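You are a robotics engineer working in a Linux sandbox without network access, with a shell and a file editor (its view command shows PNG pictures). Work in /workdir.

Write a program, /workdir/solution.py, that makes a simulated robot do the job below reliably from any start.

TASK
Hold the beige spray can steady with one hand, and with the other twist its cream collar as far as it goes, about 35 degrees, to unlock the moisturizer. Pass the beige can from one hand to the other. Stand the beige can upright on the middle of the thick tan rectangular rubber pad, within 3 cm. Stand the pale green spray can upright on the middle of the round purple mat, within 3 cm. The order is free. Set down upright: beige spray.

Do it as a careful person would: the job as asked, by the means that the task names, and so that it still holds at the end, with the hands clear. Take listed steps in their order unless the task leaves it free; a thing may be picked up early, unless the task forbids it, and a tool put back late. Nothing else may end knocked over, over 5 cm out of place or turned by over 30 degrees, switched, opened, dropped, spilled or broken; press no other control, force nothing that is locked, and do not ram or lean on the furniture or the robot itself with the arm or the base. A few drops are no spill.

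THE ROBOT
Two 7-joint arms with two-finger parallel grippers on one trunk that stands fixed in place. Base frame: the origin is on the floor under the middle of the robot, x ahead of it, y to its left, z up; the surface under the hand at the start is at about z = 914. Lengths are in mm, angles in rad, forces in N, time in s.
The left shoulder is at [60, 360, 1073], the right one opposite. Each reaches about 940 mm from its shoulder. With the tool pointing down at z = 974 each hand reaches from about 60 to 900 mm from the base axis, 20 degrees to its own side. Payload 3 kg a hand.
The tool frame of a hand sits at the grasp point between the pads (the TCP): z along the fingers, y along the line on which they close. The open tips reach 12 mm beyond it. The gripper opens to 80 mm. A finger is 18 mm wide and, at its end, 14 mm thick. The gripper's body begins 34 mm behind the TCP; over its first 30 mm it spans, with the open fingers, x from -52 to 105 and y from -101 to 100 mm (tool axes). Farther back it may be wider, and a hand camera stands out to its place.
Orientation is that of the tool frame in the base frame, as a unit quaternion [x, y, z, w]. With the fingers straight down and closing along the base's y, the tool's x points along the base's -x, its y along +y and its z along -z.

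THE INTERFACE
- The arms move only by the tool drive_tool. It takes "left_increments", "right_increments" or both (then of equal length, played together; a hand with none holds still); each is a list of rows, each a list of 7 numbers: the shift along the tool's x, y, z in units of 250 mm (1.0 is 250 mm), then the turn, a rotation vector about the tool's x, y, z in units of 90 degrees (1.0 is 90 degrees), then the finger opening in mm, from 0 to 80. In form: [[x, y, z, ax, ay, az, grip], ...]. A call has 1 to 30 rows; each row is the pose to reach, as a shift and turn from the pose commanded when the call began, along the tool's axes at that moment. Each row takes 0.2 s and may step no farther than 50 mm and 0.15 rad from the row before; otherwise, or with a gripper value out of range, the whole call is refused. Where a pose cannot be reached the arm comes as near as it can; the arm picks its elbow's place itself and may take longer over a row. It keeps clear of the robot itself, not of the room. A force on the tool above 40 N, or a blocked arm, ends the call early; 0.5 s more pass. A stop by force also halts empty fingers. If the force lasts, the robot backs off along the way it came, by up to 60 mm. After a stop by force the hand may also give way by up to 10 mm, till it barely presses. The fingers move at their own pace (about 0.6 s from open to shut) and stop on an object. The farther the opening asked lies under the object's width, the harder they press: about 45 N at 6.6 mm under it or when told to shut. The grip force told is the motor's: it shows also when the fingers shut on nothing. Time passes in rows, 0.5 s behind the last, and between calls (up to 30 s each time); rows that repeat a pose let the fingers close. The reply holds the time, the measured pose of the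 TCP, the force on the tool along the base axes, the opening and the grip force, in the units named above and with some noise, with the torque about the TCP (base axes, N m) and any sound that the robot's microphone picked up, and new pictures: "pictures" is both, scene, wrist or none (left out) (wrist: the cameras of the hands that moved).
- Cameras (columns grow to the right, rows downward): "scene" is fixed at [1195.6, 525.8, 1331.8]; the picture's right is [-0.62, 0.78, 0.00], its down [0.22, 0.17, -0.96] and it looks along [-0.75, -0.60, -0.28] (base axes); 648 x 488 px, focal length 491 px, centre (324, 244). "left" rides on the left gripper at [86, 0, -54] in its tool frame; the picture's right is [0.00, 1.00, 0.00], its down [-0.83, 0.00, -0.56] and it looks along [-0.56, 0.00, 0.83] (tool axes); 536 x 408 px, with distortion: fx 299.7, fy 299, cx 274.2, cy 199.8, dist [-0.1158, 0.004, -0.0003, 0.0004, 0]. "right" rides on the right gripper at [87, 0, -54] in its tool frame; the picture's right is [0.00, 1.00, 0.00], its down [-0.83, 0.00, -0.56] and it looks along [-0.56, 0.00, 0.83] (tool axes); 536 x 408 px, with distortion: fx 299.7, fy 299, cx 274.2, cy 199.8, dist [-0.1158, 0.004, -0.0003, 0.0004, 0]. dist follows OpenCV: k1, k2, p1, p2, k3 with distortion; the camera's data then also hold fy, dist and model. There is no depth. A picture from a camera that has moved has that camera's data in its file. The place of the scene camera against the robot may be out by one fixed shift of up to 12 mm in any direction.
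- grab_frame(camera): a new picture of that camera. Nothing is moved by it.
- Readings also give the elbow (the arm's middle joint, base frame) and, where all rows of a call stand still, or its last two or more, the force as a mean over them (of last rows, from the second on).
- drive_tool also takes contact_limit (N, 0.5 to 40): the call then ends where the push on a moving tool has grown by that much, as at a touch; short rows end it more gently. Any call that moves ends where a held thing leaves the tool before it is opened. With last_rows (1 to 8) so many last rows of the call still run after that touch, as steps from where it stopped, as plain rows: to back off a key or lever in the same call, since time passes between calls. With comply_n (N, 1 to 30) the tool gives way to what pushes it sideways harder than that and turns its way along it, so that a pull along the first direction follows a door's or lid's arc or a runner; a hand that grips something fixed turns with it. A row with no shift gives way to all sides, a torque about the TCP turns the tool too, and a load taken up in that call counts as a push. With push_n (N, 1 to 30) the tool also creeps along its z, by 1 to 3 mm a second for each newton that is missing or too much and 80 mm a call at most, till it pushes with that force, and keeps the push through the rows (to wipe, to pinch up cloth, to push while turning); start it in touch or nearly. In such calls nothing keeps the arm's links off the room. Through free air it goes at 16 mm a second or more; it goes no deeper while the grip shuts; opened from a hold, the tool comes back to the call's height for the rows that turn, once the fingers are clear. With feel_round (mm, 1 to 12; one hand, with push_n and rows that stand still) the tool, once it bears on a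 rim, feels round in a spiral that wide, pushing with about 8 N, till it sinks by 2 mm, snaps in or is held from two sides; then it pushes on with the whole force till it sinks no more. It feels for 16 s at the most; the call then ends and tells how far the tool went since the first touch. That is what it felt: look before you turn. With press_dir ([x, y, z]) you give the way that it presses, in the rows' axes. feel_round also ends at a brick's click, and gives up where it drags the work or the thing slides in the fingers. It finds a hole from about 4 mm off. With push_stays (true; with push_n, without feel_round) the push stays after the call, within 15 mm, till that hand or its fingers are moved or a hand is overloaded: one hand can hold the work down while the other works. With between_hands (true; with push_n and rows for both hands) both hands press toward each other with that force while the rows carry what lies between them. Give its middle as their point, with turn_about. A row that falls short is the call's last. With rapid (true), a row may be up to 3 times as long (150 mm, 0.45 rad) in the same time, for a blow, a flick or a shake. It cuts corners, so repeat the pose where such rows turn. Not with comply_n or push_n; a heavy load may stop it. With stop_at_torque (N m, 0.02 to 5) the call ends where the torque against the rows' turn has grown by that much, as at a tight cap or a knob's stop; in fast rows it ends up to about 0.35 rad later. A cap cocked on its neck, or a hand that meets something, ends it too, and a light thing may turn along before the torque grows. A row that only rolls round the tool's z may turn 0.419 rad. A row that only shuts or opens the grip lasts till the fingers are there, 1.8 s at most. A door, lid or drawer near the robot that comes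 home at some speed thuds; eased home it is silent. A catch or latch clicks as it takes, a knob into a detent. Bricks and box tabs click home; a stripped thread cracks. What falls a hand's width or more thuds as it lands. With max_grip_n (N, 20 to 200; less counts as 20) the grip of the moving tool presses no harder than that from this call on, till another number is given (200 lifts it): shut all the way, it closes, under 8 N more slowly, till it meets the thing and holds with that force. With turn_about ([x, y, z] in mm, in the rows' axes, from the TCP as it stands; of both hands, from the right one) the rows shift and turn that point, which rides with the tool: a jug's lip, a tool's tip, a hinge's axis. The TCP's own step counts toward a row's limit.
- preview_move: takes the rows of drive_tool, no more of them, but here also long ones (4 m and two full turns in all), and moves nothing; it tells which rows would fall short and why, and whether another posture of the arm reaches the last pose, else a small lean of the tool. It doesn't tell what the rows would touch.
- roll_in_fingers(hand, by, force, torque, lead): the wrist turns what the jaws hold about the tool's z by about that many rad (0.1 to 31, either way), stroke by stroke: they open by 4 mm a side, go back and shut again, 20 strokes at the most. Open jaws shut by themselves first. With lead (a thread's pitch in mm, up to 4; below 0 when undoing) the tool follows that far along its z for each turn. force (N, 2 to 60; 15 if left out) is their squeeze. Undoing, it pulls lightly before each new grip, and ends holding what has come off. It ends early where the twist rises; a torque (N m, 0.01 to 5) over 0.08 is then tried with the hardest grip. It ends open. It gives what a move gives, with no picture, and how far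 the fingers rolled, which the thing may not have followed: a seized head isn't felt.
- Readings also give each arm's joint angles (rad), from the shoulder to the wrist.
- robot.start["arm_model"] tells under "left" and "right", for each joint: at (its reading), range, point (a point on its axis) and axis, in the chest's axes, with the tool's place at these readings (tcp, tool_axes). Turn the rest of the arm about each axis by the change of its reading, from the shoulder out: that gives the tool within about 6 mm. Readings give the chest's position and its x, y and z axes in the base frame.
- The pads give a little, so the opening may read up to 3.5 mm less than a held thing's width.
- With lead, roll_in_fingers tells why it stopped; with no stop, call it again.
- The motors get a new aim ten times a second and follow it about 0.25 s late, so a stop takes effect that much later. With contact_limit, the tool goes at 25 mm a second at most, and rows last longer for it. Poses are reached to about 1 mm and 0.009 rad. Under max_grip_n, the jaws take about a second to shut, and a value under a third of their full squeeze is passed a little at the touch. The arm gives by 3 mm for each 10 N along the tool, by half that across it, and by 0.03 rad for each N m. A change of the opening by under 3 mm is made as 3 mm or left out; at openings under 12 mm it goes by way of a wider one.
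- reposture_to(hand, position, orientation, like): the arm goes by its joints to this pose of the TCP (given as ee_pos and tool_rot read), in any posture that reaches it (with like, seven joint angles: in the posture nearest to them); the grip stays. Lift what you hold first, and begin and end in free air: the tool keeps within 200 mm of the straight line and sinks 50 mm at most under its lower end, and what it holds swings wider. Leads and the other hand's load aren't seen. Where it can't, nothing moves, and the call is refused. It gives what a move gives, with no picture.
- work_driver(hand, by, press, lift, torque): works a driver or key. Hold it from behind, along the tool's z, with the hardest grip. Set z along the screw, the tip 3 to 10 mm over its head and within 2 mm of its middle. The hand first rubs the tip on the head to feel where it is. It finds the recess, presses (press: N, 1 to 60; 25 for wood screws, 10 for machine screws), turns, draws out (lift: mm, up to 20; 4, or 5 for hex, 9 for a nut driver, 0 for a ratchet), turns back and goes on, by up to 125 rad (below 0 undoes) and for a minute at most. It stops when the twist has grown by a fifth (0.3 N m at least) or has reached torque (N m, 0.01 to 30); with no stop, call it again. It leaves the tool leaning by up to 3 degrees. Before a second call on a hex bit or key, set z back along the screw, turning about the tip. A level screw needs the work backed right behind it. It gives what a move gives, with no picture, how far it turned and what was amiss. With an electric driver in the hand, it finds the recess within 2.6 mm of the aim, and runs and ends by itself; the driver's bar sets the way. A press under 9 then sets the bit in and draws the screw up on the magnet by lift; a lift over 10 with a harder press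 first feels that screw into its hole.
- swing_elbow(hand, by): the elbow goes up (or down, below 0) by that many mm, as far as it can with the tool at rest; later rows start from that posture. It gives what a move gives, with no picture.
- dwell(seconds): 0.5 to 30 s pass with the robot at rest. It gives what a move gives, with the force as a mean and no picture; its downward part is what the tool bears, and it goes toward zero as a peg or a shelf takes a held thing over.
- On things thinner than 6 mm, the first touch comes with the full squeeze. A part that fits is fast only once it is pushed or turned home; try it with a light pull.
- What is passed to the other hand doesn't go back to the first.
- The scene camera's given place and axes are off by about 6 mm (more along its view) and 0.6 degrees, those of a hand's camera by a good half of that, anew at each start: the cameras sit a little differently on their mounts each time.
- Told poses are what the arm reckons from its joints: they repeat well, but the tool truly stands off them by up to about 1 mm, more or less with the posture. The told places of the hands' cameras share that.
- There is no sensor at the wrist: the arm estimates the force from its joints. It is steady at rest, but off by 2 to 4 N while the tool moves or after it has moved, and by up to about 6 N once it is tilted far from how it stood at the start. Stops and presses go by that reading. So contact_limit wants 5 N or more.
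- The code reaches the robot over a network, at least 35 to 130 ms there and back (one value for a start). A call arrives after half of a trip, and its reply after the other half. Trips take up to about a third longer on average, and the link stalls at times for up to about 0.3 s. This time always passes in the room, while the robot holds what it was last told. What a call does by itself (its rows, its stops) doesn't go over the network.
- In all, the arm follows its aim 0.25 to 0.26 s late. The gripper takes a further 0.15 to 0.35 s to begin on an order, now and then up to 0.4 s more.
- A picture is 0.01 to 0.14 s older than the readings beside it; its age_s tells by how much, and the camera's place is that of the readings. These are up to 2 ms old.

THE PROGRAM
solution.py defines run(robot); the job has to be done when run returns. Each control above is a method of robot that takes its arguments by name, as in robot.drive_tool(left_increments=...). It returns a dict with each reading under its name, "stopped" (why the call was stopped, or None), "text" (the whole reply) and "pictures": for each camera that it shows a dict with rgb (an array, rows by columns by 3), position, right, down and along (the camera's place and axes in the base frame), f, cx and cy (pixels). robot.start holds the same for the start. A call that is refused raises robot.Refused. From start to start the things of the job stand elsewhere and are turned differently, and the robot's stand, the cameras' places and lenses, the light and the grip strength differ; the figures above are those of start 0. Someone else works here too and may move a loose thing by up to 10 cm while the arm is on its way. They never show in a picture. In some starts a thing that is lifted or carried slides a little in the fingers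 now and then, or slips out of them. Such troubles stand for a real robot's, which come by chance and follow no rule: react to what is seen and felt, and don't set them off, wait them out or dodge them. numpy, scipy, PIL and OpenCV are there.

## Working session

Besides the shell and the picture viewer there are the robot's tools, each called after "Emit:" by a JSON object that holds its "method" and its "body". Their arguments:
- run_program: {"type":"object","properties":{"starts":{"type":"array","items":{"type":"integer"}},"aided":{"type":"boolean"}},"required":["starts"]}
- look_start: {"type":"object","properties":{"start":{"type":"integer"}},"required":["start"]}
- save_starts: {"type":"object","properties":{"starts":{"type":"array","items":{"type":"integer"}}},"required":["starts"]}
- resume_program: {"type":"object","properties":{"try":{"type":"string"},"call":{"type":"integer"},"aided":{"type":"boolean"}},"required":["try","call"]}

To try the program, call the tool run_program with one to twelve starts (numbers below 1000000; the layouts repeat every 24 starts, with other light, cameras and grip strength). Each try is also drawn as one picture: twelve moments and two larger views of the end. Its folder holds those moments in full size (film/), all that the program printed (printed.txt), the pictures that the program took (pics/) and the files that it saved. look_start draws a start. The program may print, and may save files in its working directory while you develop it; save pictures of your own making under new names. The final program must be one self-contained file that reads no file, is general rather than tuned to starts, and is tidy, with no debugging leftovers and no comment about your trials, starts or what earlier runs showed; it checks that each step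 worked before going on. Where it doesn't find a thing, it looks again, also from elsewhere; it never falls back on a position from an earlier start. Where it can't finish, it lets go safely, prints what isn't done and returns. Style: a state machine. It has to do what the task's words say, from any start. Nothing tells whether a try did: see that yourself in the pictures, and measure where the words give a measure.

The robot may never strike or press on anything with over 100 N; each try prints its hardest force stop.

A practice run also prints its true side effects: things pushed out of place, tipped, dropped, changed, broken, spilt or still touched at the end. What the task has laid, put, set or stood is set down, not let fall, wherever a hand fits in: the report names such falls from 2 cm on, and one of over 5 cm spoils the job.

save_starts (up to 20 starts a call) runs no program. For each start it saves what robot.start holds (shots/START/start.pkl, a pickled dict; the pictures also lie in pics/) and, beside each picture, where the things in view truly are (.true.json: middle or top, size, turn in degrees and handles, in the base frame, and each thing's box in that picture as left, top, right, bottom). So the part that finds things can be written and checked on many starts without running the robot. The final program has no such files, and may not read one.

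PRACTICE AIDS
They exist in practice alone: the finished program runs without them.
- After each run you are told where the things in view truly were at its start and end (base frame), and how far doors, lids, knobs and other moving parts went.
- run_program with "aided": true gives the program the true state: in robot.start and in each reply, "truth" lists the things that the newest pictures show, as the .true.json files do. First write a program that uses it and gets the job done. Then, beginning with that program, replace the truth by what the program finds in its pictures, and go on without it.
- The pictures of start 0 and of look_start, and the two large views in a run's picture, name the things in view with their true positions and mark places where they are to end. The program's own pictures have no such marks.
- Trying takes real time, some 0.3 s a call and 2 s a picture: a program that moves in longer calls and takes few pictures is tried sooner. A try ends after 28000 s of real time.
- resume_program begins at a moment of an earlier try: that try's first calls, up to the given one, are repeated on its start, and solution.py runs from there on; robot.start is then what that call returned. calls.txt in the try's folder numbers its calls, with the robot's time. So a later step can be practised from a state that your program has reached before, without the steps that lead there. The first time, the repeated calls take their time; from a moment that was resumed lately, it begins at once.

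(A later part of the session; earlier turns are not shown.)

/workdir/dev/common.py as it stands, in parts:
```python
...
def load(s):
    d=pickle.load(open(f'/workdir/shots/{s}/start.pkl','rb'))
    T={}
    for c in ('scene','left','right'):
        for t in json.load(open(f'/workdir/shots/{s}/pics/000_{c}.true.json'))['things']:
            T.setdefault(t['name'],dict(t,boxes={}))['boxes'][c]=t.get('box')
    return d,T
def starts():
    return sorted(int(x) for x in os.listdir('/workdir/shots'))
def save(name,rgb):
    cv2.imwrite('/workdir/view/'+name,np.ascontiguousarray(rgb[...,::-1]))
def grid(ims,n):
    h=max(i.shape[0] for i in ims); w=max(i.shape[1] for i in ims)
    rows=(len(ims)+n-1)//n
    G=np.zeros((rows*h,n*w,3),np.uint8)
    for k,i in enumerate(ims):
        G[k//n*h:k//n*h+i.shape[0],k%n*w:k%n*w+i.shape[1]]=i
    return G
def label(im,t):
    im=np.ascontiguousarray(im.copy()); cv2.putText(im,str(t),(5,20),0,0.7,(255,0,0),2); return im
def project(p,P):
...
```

Emit:
{"method": "run_program", "body": {"starts": [0], "aided": true}}

```text
start 0: the program ran to its end; ended at 36 s after 25 calls; force stops 0; side effects: spray can is still touched; picture: runs/003_start0/film.png
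truly, at the start (base frame, mm): moisturizer spray middle [413.0, -273.0, 1009.0], turned -36.0 degrees; spray collar middle [413.0, -273.0, 1111.0], turned to 0.0 degrees (shut 0.0, open 35.0); silicone swatch pad middle [361.0, -64.0, 920.0], turned 90.0 degrees; aloe moisturizer spray middle [741.0, 257.0, 1009.0], turned -155.0 degrees; silicone trivet middle [788.0, 108.0, 918.0], turned -147.0 degrees; spray button middle [413.0, -273.0, 1126.0], slid to -0.0 (shut 0.0, open 4.0)
truly, at the end (base frame, mm): moisturizer spray middle [413.0, -273.0, 1010.0], turned -36.0 degrees; spray collar middle [413.0, -273.0, 1111.0], turned to 35.0 degrees (shut 0.0, open 35.0); silicone swatch pad middle [361.0, -64.0, 920.0], turned 90.0 degrees; aloe moisturizer spray middle [741.0, 257.0, 1009.0], turned -155.0 degrees; silicone trivet middle [788.0, 108.0, 918.0], turned -147.0 degrees; spray button middle [413.0, -273.0, 1126.0], slid to -0.0 (shut 0.0, open 4.0); coupon middle [591.0, -348.0, 915.0], its own corners [[622.0, -429.0, 916.0], [663.0, -301.0, 916.0], [560.0, -267.0, 916.0], [519.0, -395.0, 916.0]], 100% lying open; brochure middle [731.0, -150.0, 924.0], its own corners [[774.0, -303.0, 915.0], [863.0, -66.0, 954.0], [688.0, 0.0, 953.0], [599.0, -237.0, 914.0]], 100% lying open; envelope middle [827.0, -170.0, 914.0], its own corners [[824.0, -301.0, 914.0], [926.0, -83.0, 917.0], [830.0, -39.0, 917.0], [729.0, -256.0, 914.0]], 100% lying open
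truly, parts that move: spray collar turns from 0 (shut) to 35 (open) degrees: 0 at the start, 0 to 35 on the way, 35 at the end; spray button slides from 0 (shut) to 4 (open) mm: -0 at the start, -0 to -0 on the way, -0 at the end
15] w 32.6 44.7 stop None None
     right t 25.0 p [413.1, -274.0, 1024.0] F [-4.2, 0.1, 1.5] T [-0.02, -0.13, -0.07] w 51.1 45.1 stop None None
     hand turned [ 0.06 -0.15 18.29] collar 18.0 button -0.0 yaw -36.0
21 left t 26.2 p [413.7, -274.0, 1117.4] F [3.2, 0.8, 0.2] T [0.11, 0.08, 0.15] w 32.6 45.1 stop None None
     right t 26.2 p [413.1, -274.0, 1023.9] F [-4.0, 0.4, 1.2] T [-0.06, -0.14, -0.02] w 51.1 44.7 stop None None
     hand turned [ 0.11 -0.04 21.35] collar 21.0 button -0.0 yaw -36.0
24 left t 27.4 p [413.6, -274.0, 1117.4] F [3.6, 2.3, -0.6] T [0.03, 0.09, 0.13] w 32.6 45.2 stop None None
     right t 27.4 p [413.0, -274.0, 1024.0] F [-4.3, -0.2, 1.2] T [-0.02, -0.19, -0.11] w 51.1 44.6 stop None None
     hand turned [ 0.17 -0.2  24.02] collar 23.7 button -0.0 yaw -36.0
27 left t 28.6 p [413.6, -273.9, 1117.4] F [2.8, 1.7, -0.7] T [0.1, -0.07, 0.12] w 32.6 44.6 stop None None
     right t 28.6 p [413.0, -273.9, 1024.0] F [-4.8, -0.2, 1.2] T [-0.04, -0.18, -0.15] w 51.1 45.5 stop None None
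     hand turned [ 0.21 -0.09 27.05] collar 26.8 button -0.0 yaw -36.0
30 left t 29.7 p [413.5, -273.8, 1117.4] F [3.1, 2.9, -0.1] T [-0.01, -0.09, 0.06] w 32.6 45.1 stop None None
     right t 29.7 p [413.0, -274.0, 1024.0] F [-5.0, -0.2, 1.2] T [0.0, -0.27, -0.17] w 51.1 44.6 stop None None
     hand turned [ 0.17 -0.2  30.07] collar 29.8 button -0.0 yaw -36.0
33 left t 30.9 p [413.8, -273.6, 1117.4] F [2.9, 2.0, -1.2] T [0.01, -0.18, 0.1] w 32.6 44.9 stop None None
     right t 30.9 p [413.1, -273.9, 1023.9] F [-4.4, 0.7, 0.3] T [0.05, -0.24, -0.1] w 51.1 45.1 stop None None
     hand turned [ 0.11 -0.04 33.41] collar 33.1 button -0.0 yaw -36.0
36 left t 32.1 p [413.9, -273.1, 1117.5] F [2.8, 0.9, -0.3] T [0.18, 0.0, -0.1] w 32.6 45.0 stop None None
     right t 32.1 p [413.0, -273.7, 1023.9] F [-4.4, 0.6, 0.7] T [-0.14, -0.2, 0.06] w 51.1 44.8 stop None None
     hand turned [ 0.04  0.11 35.71] collar 35.0 button -0.0 yaw -35.0
      ['heard: click']
39 left t 33.3 p [413.4, -273.4, 1117.6] F [1.7, 2.1, -0.5] T [-0.09, -0.04, -0.7] w 32.2 44.9 stop None None
     right t 33.3 p [412.9, -273.8, 1024.0] F [-5.0, -0.5, 1.1] T [-0.03, -0.23, 0.57] w 51.1 44.9 stop None None
     hand turned [ 0.22 -0.09 37.66] collar 35.0 button -0.0 yaw -34.0
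 left t 34.7 p [412.8, -273.4, 1117.2] F [-1.2, 6.1, 0.8] T [-0.04, 0.0, 0.07] w 79.2 0.0 stop None None
 left t 36.0 p [412.9, -273.3, 1200.3] F [0.4, 0.6, -0.3] T [-0.08, 0.01, 0.14] w 79.5 0.1 stop None None
```

```bash
cd /workdir/runs/003_start0; ls . pics film; head -c 4500 printed.txt; cat calls.txt | head -12 | cut -c1-200
```

```text
.:
calls.txt
film
film.png
log.pkl
pics
printed.txt
solution.py

film:
00_0s.png
01_6s.png
02_7s.png
03_14s.png
04_15s.png
05_18s.png
06_20s.png
07_25s.png
08_27s.png
09_32s.png
10_35s.png
11_36s.png

pics:
000_left.json
000_left.png
000_right.json
000_right.png
000_scene.json
000_scene.png
001_right.json
001_right.png
001_scene.json
001_scene.png
002_right.json
002_right.png
002_scene.json
002_scene.png
003_right.json
003_right.png
003_scene.json
003_scene.png
004_right.json
004_right.png
005_right.json
005_right.png
006_right.json
006_right.png
006_scene.json
006_scene.png
007_left.json
007_left.png
007_scene.json
007_scene.png
008_left.json
008_left.png
008_scene.json
008_scene.png
009_left.json
009_left.png
009_scene.json
009_scene.png
010_left.json
010_left.png
010_scene.json
010_scene.png
012_scene.json
012_scene.png
014_scene.json
014_scene.png
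016_scene.json
016_scene.png
018_scene.json
018_scene.png
020_scene.json
020_scene.png
022_scene.json
022_scene.png
024_left.json
024_left.png
024_scene.json
024_scene.png
025_left.json
025_left.png
025_scene.json
025_scene.png
<class 'list'>
  pinv [-0.23 -0.07 -0.37  2.01  1.15  2.34  1.03] real [-0.23 -0.07 -0.37  2.01  1.15  2.35  1.03] err 0.7
 right t 4.0 p [447.3, -398.8, 1284.1] F [-2.0, 1.2, -0.1] T [-0.13, 0.02, 0.04] w 79.9 0.0 stop None None
  pinv [-0.22  0.12 -0.36  2.16  0.96  2.2   0.65] real [-0.23  0.12 -0.36  2.16  0.96  2.2   0.65] err 0.4
 right t 5.6 p [446.3, -398.7, 1124.0] F [-2.2, 0.0, 0.0] T [0.08, -0.09, -0.06] w 79.9 0.0 stop None None
 right t 6.8 p [446.1, -399.0, 1024.6] F [-2.8, -1.5, 0.4] T [-0.02, -0.06, -0.18] w 79.9 0.1 stop None None
 right t 7.8 p [428.2, -329.9, 1023.3] F [-1.4, 1.4, -0.2] T [0.12, 0.02, 0.08] w 79.9 0.0 stop None None
 right t 9.1 p [413.3, -273.3, 1024.0] F [-1.4, 1.3, -0.5] T [-0.01, 0.15, 0.02] w 79.9 0.0 stop None None
 right t 10.8 p [413.3, -273.6, 1024.0] F [-1.9, 1.4, 0.0] T [-0.02, 0.11, -0.02] w 51.1 45.0 stop None None
t: 10.8
left_ee_pos: [395.5, 109.3, 1424.2]
left_tool_rot: [0.0, 1.0, 0.0, 0.0]
left_ft_force: [1.4, -0.9, 0.1]
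left_mean force: [1.43, -0.81, 0.1]
left_ft_torque: [0.08, 0.07, -0.05]
left_grip_width: 79.9
left_grip_force: 0.1
left_joint angles: [0.483, -0.215, 0.124, 1.363, 0.03, 1.991, 0.616]
left_elbow: [67.1, 345.1, 1398.8]
right_ee_pos: [413.3, -273.6, 1024.0]
right_tool_rot: [-0.432, -0.56, -0.431, 0.56]
right_ft_force: [-1.9, 1.4, 0.0]
right_mean force: [-1.71, 1.3, -0.31]
right_ft_torque: [-0.02, 0.11, -0.02]
right_grip_width: 51.1
right_grip_force: 45.0
right_joint angles: [-0.093, 0.091, -0.237, 2.482, 1.07, 1.89, 0.485]
right_elbow: [166.1, -388.8, 1380.0]
right joints allow a turn about the tool's z of: [1.571, -4.014]
chest position: [-0.0, 0.1, 1073.0]
chest axes: [[1.0, 0.0, 0.0], [0.0, 1.0, 0.0], [0.0, 0.0, 1.0]]
dict_keys(['stopped', 'text', 't', 'left_ee_pos', 'left_tool_rot', 'left_ft_force', 'left_mean force', 'left_ft_torque', 'left_grip_width', 'left_grip_force', 'left_joint angles', 'left_elbow', 'right_ee_pos', 'right_tool_rot', 'right_ft_force', 'right_mean force', 'right_ft_torque', 'right_grip_width', 'right_grip_force', 'right_joint angles', 'right_elbow', "right joints allow a turn about the tool's z of", 'chest position', 'chest axes', 'truth', 'pictures'])
  pinv [ 0.99  0.65  0.17  0.67 -0.11  1.83  0.32] real [ 0.91  0.7   0.33  0.45 -0.23  2.01  0.42] err 72.7
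 left t 13.6 p [409.6, -206.1, 1294.8] F [0.0, 0.3, -0.2] T [0.01, -0.06, 0.08] w 79.9 0.0 stop None None
 left t 15.1 p [413.7, -272.8, 1169.4] F [-0.9, 0.6, -0.4] T [-0.12, -0.19, -0.01] w 79.9 0.1 stop None None
 left t 16.5 p [413.2, -274.4, 1117.1] F [0.3, 0.8, 0.3] T [0.02, 0.04, 0.01] w 79.9 0.1 stop None None
 left t 17.9 p [413.5, -274.2, 1117.3] F [0.8, 1.9, 0.5] T [-0.02, -0.05, 0.09] w 32.6 45.2 stop None None
 right t 17.9 p [413.2, -273.8, 1024.0] F [-3.2, 1.0, 1.6] T [-0.17, 0.02, -0.16] w 51.1 44.9 stop None None
3 left t 19.1 p [413.5, -274.1, 1117.2] F [0.9, 0.8, 0.6] T [0.01, 0.02, -0.02] w 32.6 45.1 stop None None
     right t 19.1 p [413.1, -273.7, 1024.0] F [-3.5, 1.0, 1.4] T [-0.08, -0.07, -0.04] w 51.1 45.1 stop None None
     hand turned [ 0.11 -0.04  3.16] collar 2.8 button -0.0 yaw -36.0
6 left t 20.3 p [413.7, -274.0, 1117.2] F [1.7, 1.0, 0.7] T [0.05, 0.07, 0.07] w 32.6 45.6 stop None None
     right t 20.3 p [413.2, -273.7, 1024.0] F [-3.3, 1.1, 1.4] T [-0.13, -0.02, -0.06] w 51.1 45.1 stop None None
     hand turned [ 0.11 -0.04  6.21] collar 5.9 button -0.0 yaw -36.0
9 left t 21.5 p [413.4, -274.3, 1117.3] F [2.5, 2.8, 0.8] T [0.05, 0.0, 0.05] w 32.6 44.7 stop None None
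     right t 21.5 p [413.0, -273.8, 1024.1] F [-4.0, 0.3, 1.5] T [-0.03, -0.09, -0.06] w 51.1 44.9 stop None None
     hand turned [ 0.17 -0.19  9.25] collar 8.9 button -0.0 yaw -36.0
12 left t 22.6 p [413.7, -274.1, 1117.2] F [1.6, 1.7, -0.1] T [0.03, 0.08, 0.06] w 32.6 45.0 stop None None
     right t 22.6 p [413.1, -273.8, 1024.0] F [-3.2, 0.8, 1.5] T [-0.09, -0.11, -0.07] w 51.1 45.0 stop None None
     hand turned [ 0.11 -0.04 11.9 ] collar 11.6 button -0.0 yaw -36.0
15 left t 23.8 p [413.9, -273.9, 1117.3] F [1.3, 0.3, 0.2] T [0.13, 0.04, 0.1] w 32.6 45.2 stop None None
     right t 23.8 p [413.2, -273.7, 1024.0] F [-3.1, 0.9, 1.3] T [-0.1, -0.06, -0.08] w 51.1 44.9 stop None None
     hand turned [ 0.11 -0.04 15.09] collar 14.8 button -0.0 yaw -36.0
18 left t 25.0 p [413.6, -274.2, 1117.4] F [3.2, 2.4, 0.0] T [-0.03, 0.06, 0.15] w 32.6 44.7 stop None None
     right t 25.0 p [413.1, -274.0, 1024.0] F [-4.2, 0.1, 1.5] T [-0.02, -0.13, -0.07] w 51.1 45.1 stop None No1 4.0 s drive_tool
2 5.6 s drive_tool
3 6.8 s drive_tool
4 7.8 s drive_tool
5 9.1 s drive_tool
6 10.8 s drive_tool
7 13.6 s drive_tool
8 15.1 s drive_tool
9 16.5 s drive_tool
10 17.9 s drive_tool
11 19.1 s drive_tool
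12 20.3 s drive_tool
```

View /workdir/runs/003_start0/film.png

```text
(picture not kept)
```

```bash
cd /workdir/dev; cat > sheet.py <<'E'
from common import *
import sys
run=sys.argv[1]; names=sys.argv[2].split(','); n=int(sys.argv[3]) if len(sys.argv)>3 else 4
sc=float(sys.argv[4]) if len(sys.argv)>4 else 1
ims=[]
for k in names:
    for f in sorted(glob.glob(f'/workdir/runs/{run}/pics/{k}*.png')):
        im=cv2.imread(f)[...,::-1]
        if sc!=1: im=cv2.resize(im,None,fx=sc,fy=sc,interpolation=cv2.INTER_AREA)
        ims.append(label(im,os.path.basename(f)[:-4]))
save('sheet.png',grid(ims,n))
E
python3 sheet.py 003_start0 001_r,002_r,003_r,004_r,005_r,006_r,007_l,008_l,009_l 3
cat > cams.py <<'E'
from common import *; from kin import *
np.set_printoptions(precision=2,suppress=True,linewidth=160)
for s in range(10):
    d,T=load(s)
    for h in ('left','right'):
        p=d['pictures'][h]; R=Rot.from_quat(d[h+'_tool_rot']).as_matrix()
        print(s,h,R.T@(p['position']-d[h+'_ee_pos']),R.T@p['along'],p['f'],p['cx'],p['cy'],p['dist'],p['rgb'].shape)
E
python3 cams.py
```

```text
0 left [ 85.8  -0.4 -53.8] [-0.56  0.    0.83] 299.7 274.2 199.8 [-0.12  0.   -0.    0.    0.  ] (408, 536, 3)
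0 right [ 86.8  -1.3 -53.4] [-0.56  0.    0.83] 299.7 274.2 199.8 [-0.12  0.   -0.    0.    0.  ] (408, 536, 3)
1 left [ 86.61  -0.3  -53.43] [-0.56  0.    0.83] 299.7 274.2 199.8 [-0.12  0.   -0.    0.    0.  ] (408, 536, 3)
1 right [ 87.6  -0.4 -53.2] [-0.56  0.    0.83] 299.7 274.2 199.8 [-0.12  0.   -0.    0.    0.  ] (408, 536, 3)
2 left [ 87.2   0.3 -53.5] [-0.56  0.    0.83] 299.7 274.2 199.8 [-0.12  0.   -0.    0.    0.  ] (408, 536, 3)
2 right [ 86.6    1.53 -53.4 ] [-0.56  0.    0.83] 299.7 274.2 199.8 [-0.12  0.   -0.    0.    0.  ] (408, 536, 3)
3 left [ 86.2  -0.4 -53.6] [-0.56 -0.    0.83] 299.7 274.2 199.8 [-0.12  0.   -0.    0.    0.  ] (408, 536, 3)
3 right [ 86.6  -1.1 -53.3] [-0.56 -0.    0.83] 299.7 274.2 199.8 [-0.12  0.   -0.    0.    0.  ] (408, 536, 3)
4 left [ 87.4   0.2 -53.8] [-0.56 -0.    0.83] 299.7 274.2 199.8 [-0.12  0.   -0.    0.    0.  ] (408, 536, 3)
4 right [ 86.9    1.17 -52.9 ] [-0.56  0.    0.83] 299.7 274.2 199.8 [-0.12  0.   -0.    0.    0.  ] (408, 536, 3)
5 left [ 85.9  -0.6 -53.8] [-0.56 -0.    0.83] 299.7 274.2 199.8 [-0.12  0.   -0.    0.    0.  ] (408, 536, 3)
5 right [ 86.9   -1.19 -53.  ] [-0.56 -0.    0.83] 299.7 274.2 199.8 [-0.12  0.   -0.    0.    0.  ] (408, 536, 3)
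6 left [ 87.4   0.  -53.4] [-0.56 -0.    0.83] 299.7 274.2 199.8 [-0.12  0.   -0.    0.    0.  ] (408, 536, 3)
6 right [ 87.4   1.  -53.2] [-0.56 -0.    0.83] 299.7 274.2 199.8 [-0.12  0.   -0.    0.    0.  ] (408, 536, 3)
7 left [ 86.6    0.07 -53.6 ] [-0.56 -0.    0.83] 299.7 274.2 199.8 [-0.12  0.   -0.    0.    0.  ] (408, 536, 3)
7 right [ 87.7   -0.21 -53.3 ] [-0.56 -0.    0.83] 299.7 274.2 199.8 [-0.12  0.   -0.    0.    0.  ] (408, 536, 3)
8 left [ 87.09   0.2  -53.87] [-0.56 -0.    0.83] 299.7 274.2 199.8 [-0.12  0.   -0.    0.    0.  ] (408, 536, 3)
8 right [ 86.7   1.  -53.2] [-0.56 -0.    0.83] 299.7 274.2 199.8 [-0.12  0.   -0.    0.    0.  ] (408, 536, 3)
9 left [ 87.    0.2 -53.8] [-0.56 -0.    0.83] 299.7 274.2 199.8 [-0.12  0.   -0.    0.    0.  ] (408, 536, 3)
9 right [ 86.5   1.4 -53.3] [-0.56 -0.    0.83] 299.7 274.2 199.8 [-0.12  0.   -0.    0.    0.  ] (408, 536, 3)
```

View /workdir/view/sheet.png

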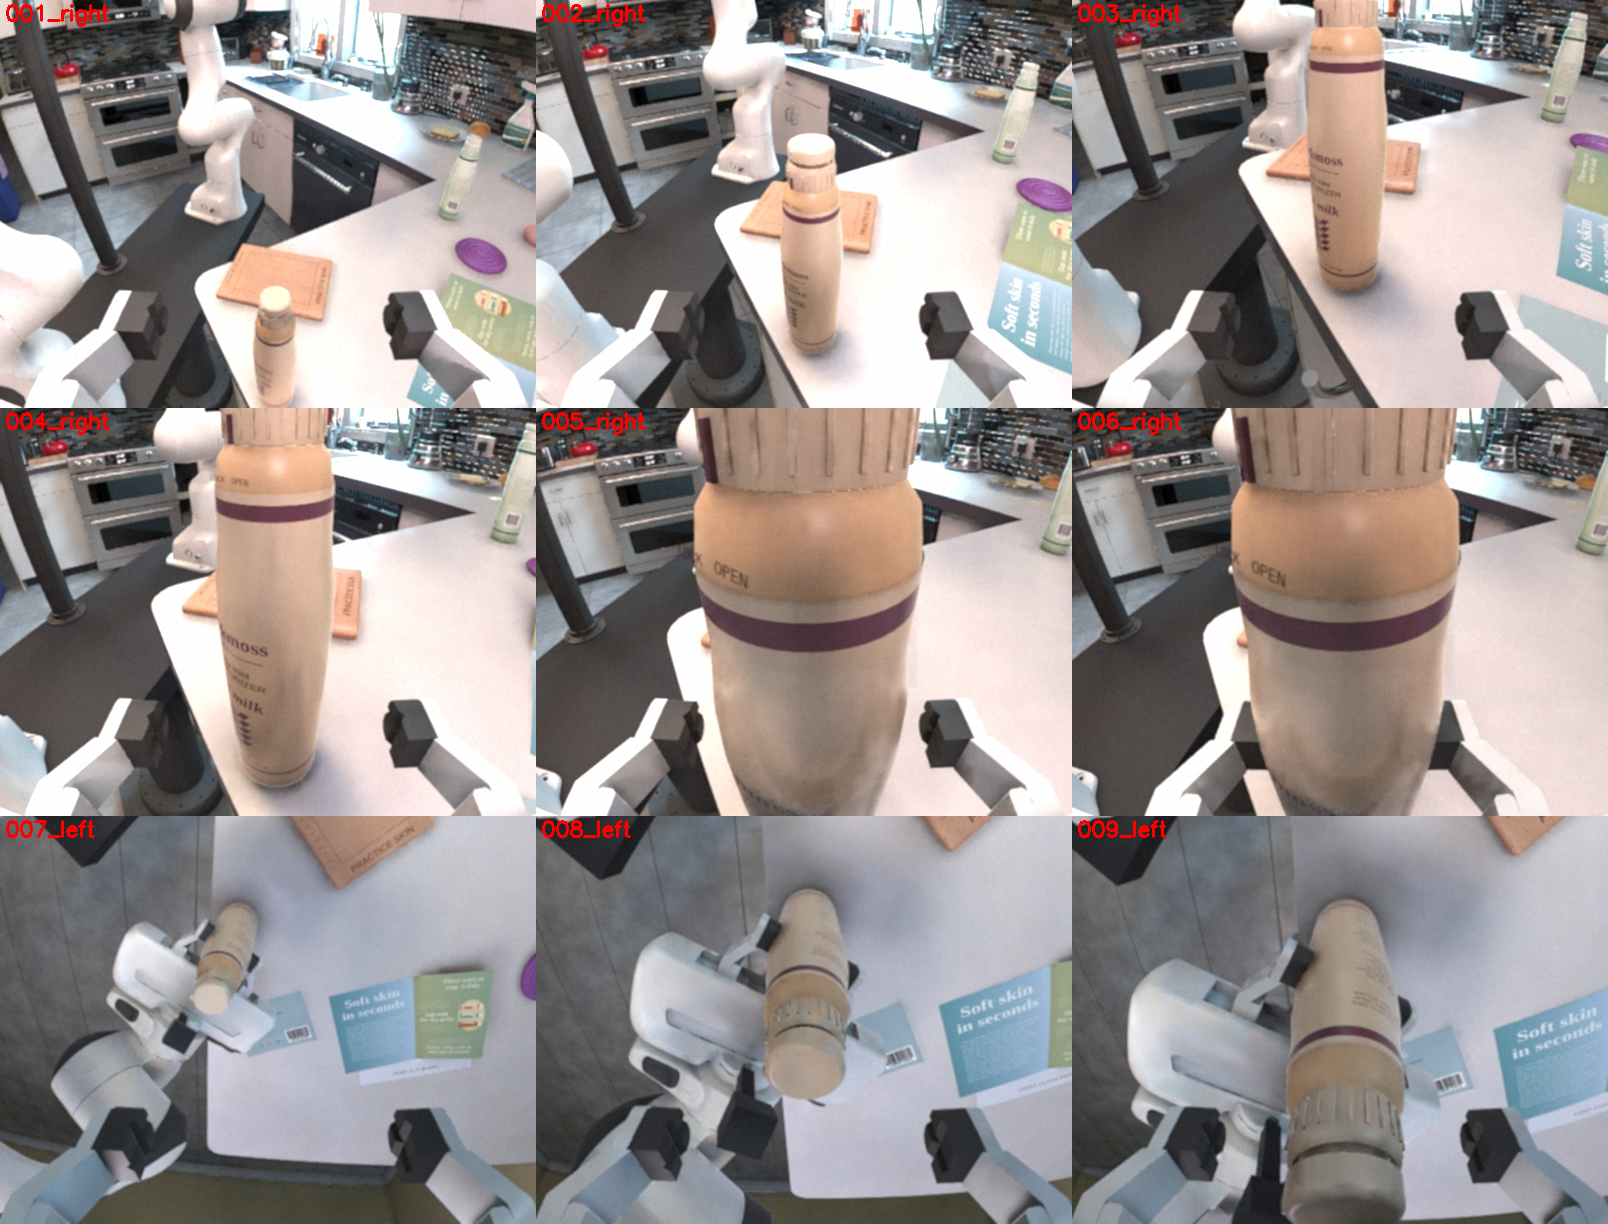

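```bash
cd /workdir/dev; cat > fing.py <<'E'
from common import *
ims=[]
for s,h in ((0,'right'),(2,'left'),(5,'left'),(7,'right')):
    im=load(s)[0]['pictures'][h]['rgb']
    for x0 in (60,360):
        c=cv2.resize(im[260:400,x0:x0+130],None,fx=4,fy=4,interpolation=cv2.INTER_CUBIC)
        c=(255*(c/255.)**.7).astype('u1')
        ims.append(label(c,f'{s}{h}'))
save('sheet.png',grid(ims,4))
E
python3 fing.py
```

```text
(no output)
```

View /workdir/view/sheet.png

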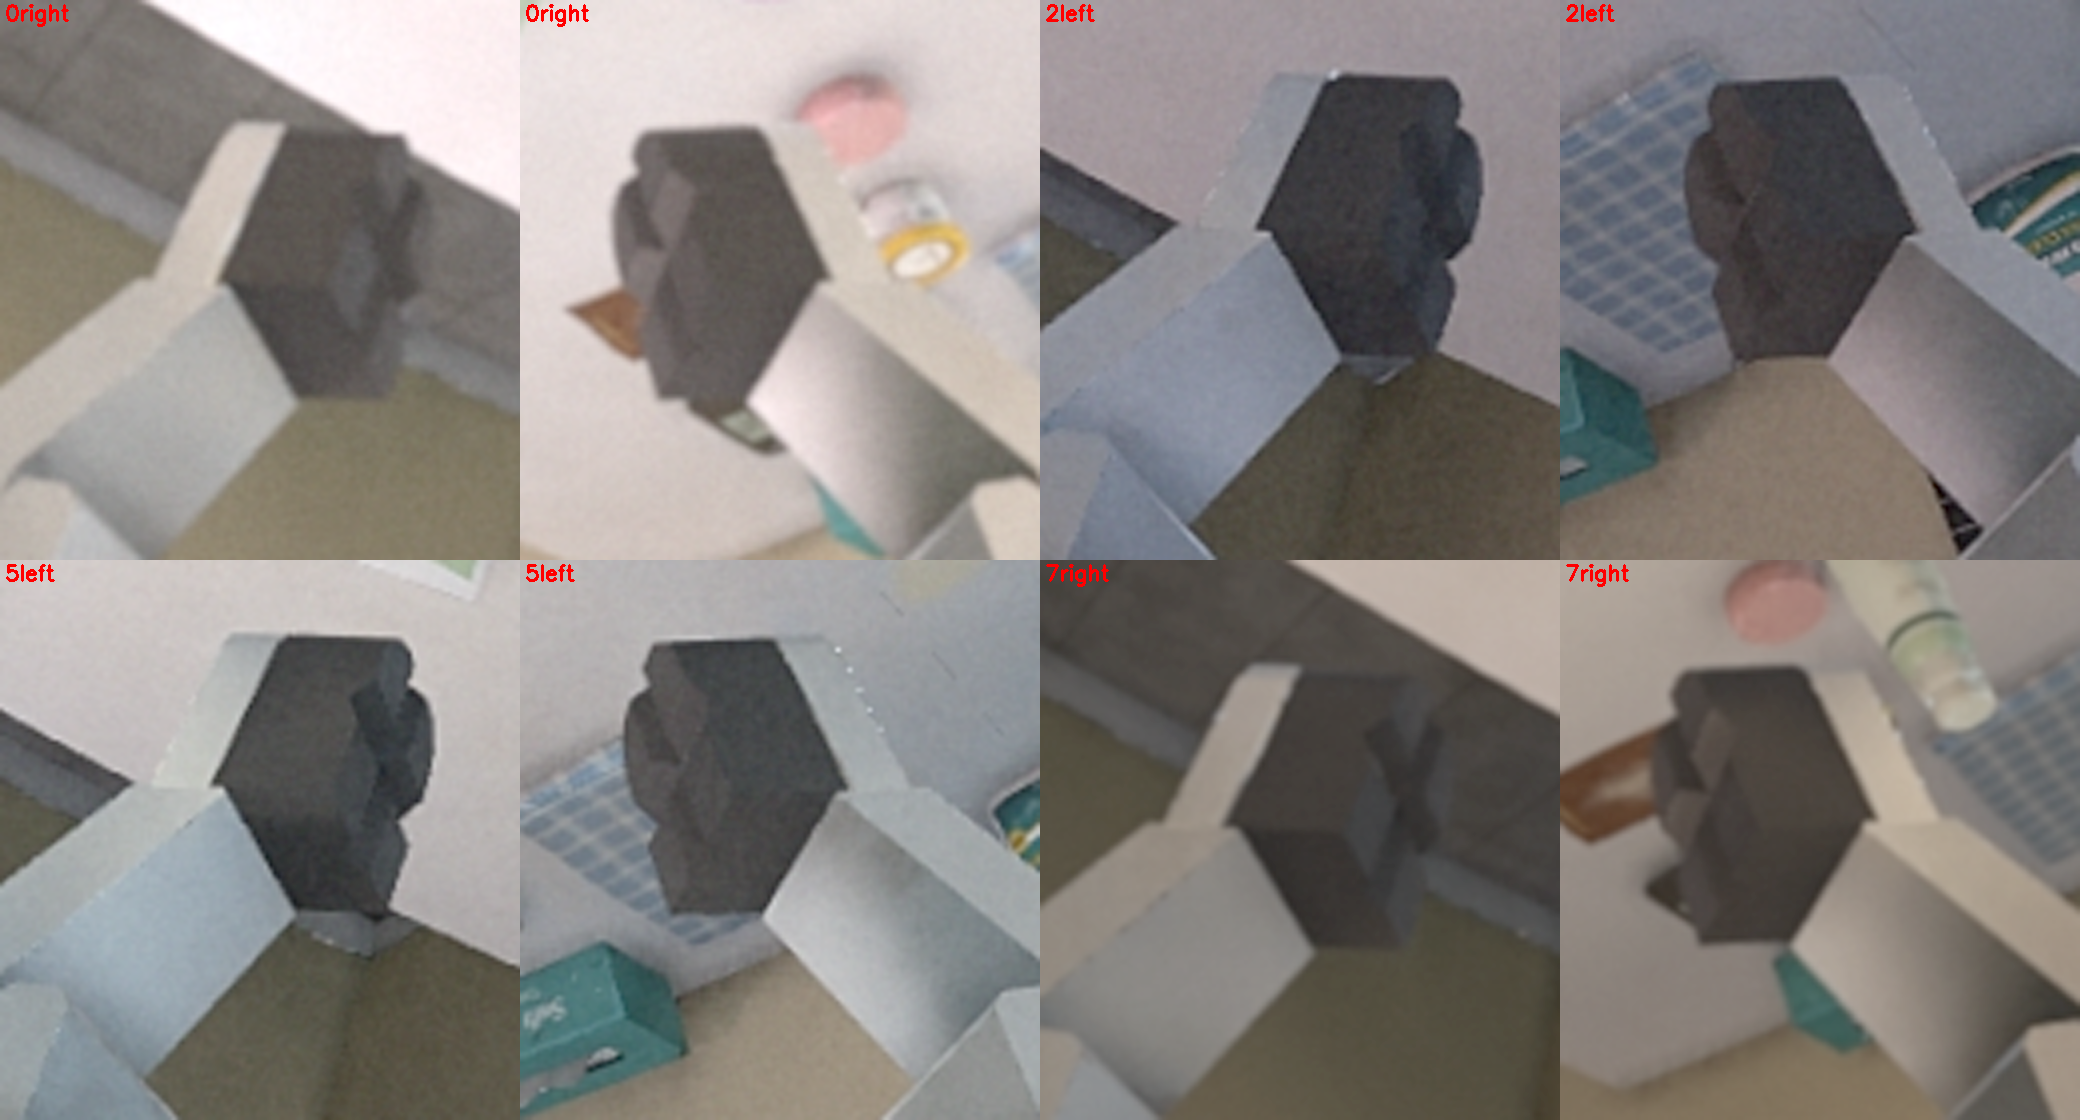

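```bash
cd /workdir/dev; cat > fing2.py <<'E'
from common import *
from scipy import ndimage as ndi
np.set_printoptions(precision=2,suppress=True,linewidth=160)
def corner(p,sg):
    L=cv2.GaussianBlur(np.log(p['rgb'].mean(2).astype('f4')+8),(0,0),.8)
    c0=np.array([274.2+sg*158,328.])
    pts=[];ns=[]
    for d,l in (((-sg*.42,-.91),34),((-sg*.53,.85),30)):
        d=np.array(d); n=np.array([d[1],-d[0]]); n*=np.sign(n[0]*sg)
        for t in np.linspace(3,l,12): pts.append(d*t); ns.append(n)
    pts=np.array(pts);ns=np.array(ns)
    def score(C):
        f=lambda Q: ndi.map_coordinates(L,[Q[...,1],Q[...,0]],order=1,mode='nearest')
        P=C[:,None]+pts
        return (f(P+ns*1.2)-f(P-ns*1.2))
    best=c0
    for r,st in ((36,1),(1.5,.125)):
        g=np.arange(-r,r+.01,st); C=best+np.stack(np.meshgrid(g,g),-1).reshape(-1,2)
        S=score(C); s=np.sqrt(np.maximum(S[:,:12].mean(1),0)*np.maximum(S[:,12:].mean(1),0)); best=C[s.argmax()]
    return best,s.max()
if __name__=='__main__':
    out=[];ims=[]
    for s in starts():
        d,T=load(s)
        for h in ('left','right'):
            p=d['pictures'][h]
            (a,sa),(b,sb)=corner(p,-1),corner(p,1)
            out.append([*a,*b,sa,sb])
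    out=np.array(out); print(out.mean(0),out.std(0),out.min(0),out.max(0)); print(out[0::2].mean(0),out[1::2].mean(0))
    print('sep',(out[:,2]-out[:,0]).mean(),(out[:,2]-out[:,0]).std(),'dv',(out[:,3]-out[:,1]).mean(),(out[:,3]-out[:,1]).std())
    m=out.mean(0)
    K=np.array([[299.7,0,274.2],[0,299,199.8],[0,0,1]]); D=np.array([-0.1158,0.004,-0.0003,0.0004,0])
    al=np.array([-.5623,0,.827]); dn=np.array([-.827,0,-.5623]); rt=np.array([0,1,0.]); c=np.array([86.9,0,-53.5])
    for uv in (m[:2],m[2:4],m[:2]+34*np.array([.42,-.91]),m[:2]+30*np.array([.53,.85])):
        x,y=cv2.undistortPoints(uv.reshape(1,1,2),K,D)[0,0]; r=al+x*rt+y*dn
        print([ (c+r*(X-c[0])/r[0]) for X in (9,)], c+r*(-50-c[1])/r[1])
E
python3 fing2.py
```

```text
[108.76 321.65 437.89 322.06   0.85   0.82] [9.3  7.71 8.31 7.81 0.08 0.09] [ 89.32 305.62 417.82 303.25   0.63   0.62] [127.7  339.38 454.2  338.38   1.04   1.01]
[107.27 321.42 438.88 322.16   0.88   0.79] [110.24 321.88 436.89 321.97   0.82   0.86]
sep 329.1296875 12.1161927380198 dv 0.4140625 1.2042557592113687
[array([  9.  , -49.74,  -4.24])] [  8.6  -50.    -3.99]
[array([ 9.  , 49.05, -4.3 ])] [ 166.31  -50.   -103.66]
[array([  9.  , -49.81,   7.67])] [  8.7 -50.    7.9]
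[array([  9.  , -41.65, -12.09])] [ -6.61 -50.    -3.78]
```

```bash
cd /workdir/dev; cat > prof.py <<'E'
from common import *; from kin import *
from scipy import ndimage as ndi
from fing2 import corner
from scipy.optimize import least_squares
np.set_printoptions(precision=1,suppress=True,linewidth=160)
st,log=pickle.load(open('/workdir/runs/003_start0/log.pkl','rb'))
def calib(r,h):
    p=r['pictures'][h]; R=Rot.from_quat(r[h+'_tool_rot']).as_matrix(); t=np.array(r[h+'_ee_pos'])
    obs=np.array([corner(p,-1)[0],corner(p,1)[0]])
    P=t+np.array([[8.8,-49.5,-4.2],[8.8,49.5,-4.2]])@R.T
    f=lambda s:(np.array(project(dict(p,position=p['position']+R@s),P)).T-obs).ravel()
    return least_squares(f,np.zeros(3)).x
sh={h:calib(st,h) for h in ('left','right')}; print(sh,calib(log[2][2],'right'),calib(log[7][2],'left'))
ims=[]
for i,h in ((1,'right'),(2,'right'),(3,'right'),(4,'right'),(7,'left')):
    r=log[i][2]; p=dict(r['pictures'][h]); R=Rot.from_quat(r[h+'_tool_rot']).as_matrix(); p['position']=p['position']+R@sh[h]
    c=np.array([413,-273,914.]); d=p['position']-c; D=np.hypot(*d[:2]); e=np.array([d[0],d[1],0])/D; n=np.array([-e[1],e[0],0])
    H,S=np.meshgrid(np.arange(232,-8,-.2),np.arange(-34,34,.2),indexing='ij')
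    cs=np.abs(S)/D
    P=c+e*(np.abs(S)*cs)[...,None]+n*(S*np.sqrt(1-cs**2))[...,None]+H[...,None]*[0,0,1]
    u,v=project(p,P); a=cv2.remap(p['rgb'],u.astype('f4'),v.astype('f4'),2)
    rr=np.interp(H,[0,4,10,120,140,168,183,190,190.1,208,209,222],[22,25,26,26,24.7,21.3,19.5,17,16.7,16.7,15.5,15.5])
    P=c+e*np.sqrt(np.maximum(rr**2-S**2,0))[...,None]+n*S[...,None]+H[...,None]*[0,0,1]
    u,v=project(p,P); b=cv2.remap(p['rgb'],u.astype('f4'),v.astype('f4'),2)
    a[:,140:200]=b[:,140:200]
    for hh in range(0,231,10):
        cv2.line(a,(0,(232-hh)*5),(12,(232-hh)*5),(255,0,0)); cv2.putText(a,str(hh),(12,(232-hh)*5+4),0,.35,(255,0,0)); cv2.line(a,(165,(232-hh)*5),(175,(232-hh)*5),(255,0,0))
    for hh in range(0,223,4):
        r_=np.interp(hh,H[::-1,0],rr[::-1,0])
        for sg in(-1,1): cv2.circle(a,(int(round((34+sg*r_)*5)),(232-hh)*5),1,(0,0,255),-1)
    ims.append(a)
save('sheet.png',grid(ims,5))
E
python3 prof.py
```

```text
{'left': array([-3.1,  1.8,  6. ]), 'right': array([ 3.3,  1. , -0.3])} [3.5 0.1 1.2] [-3.2  1.   5.8]
```

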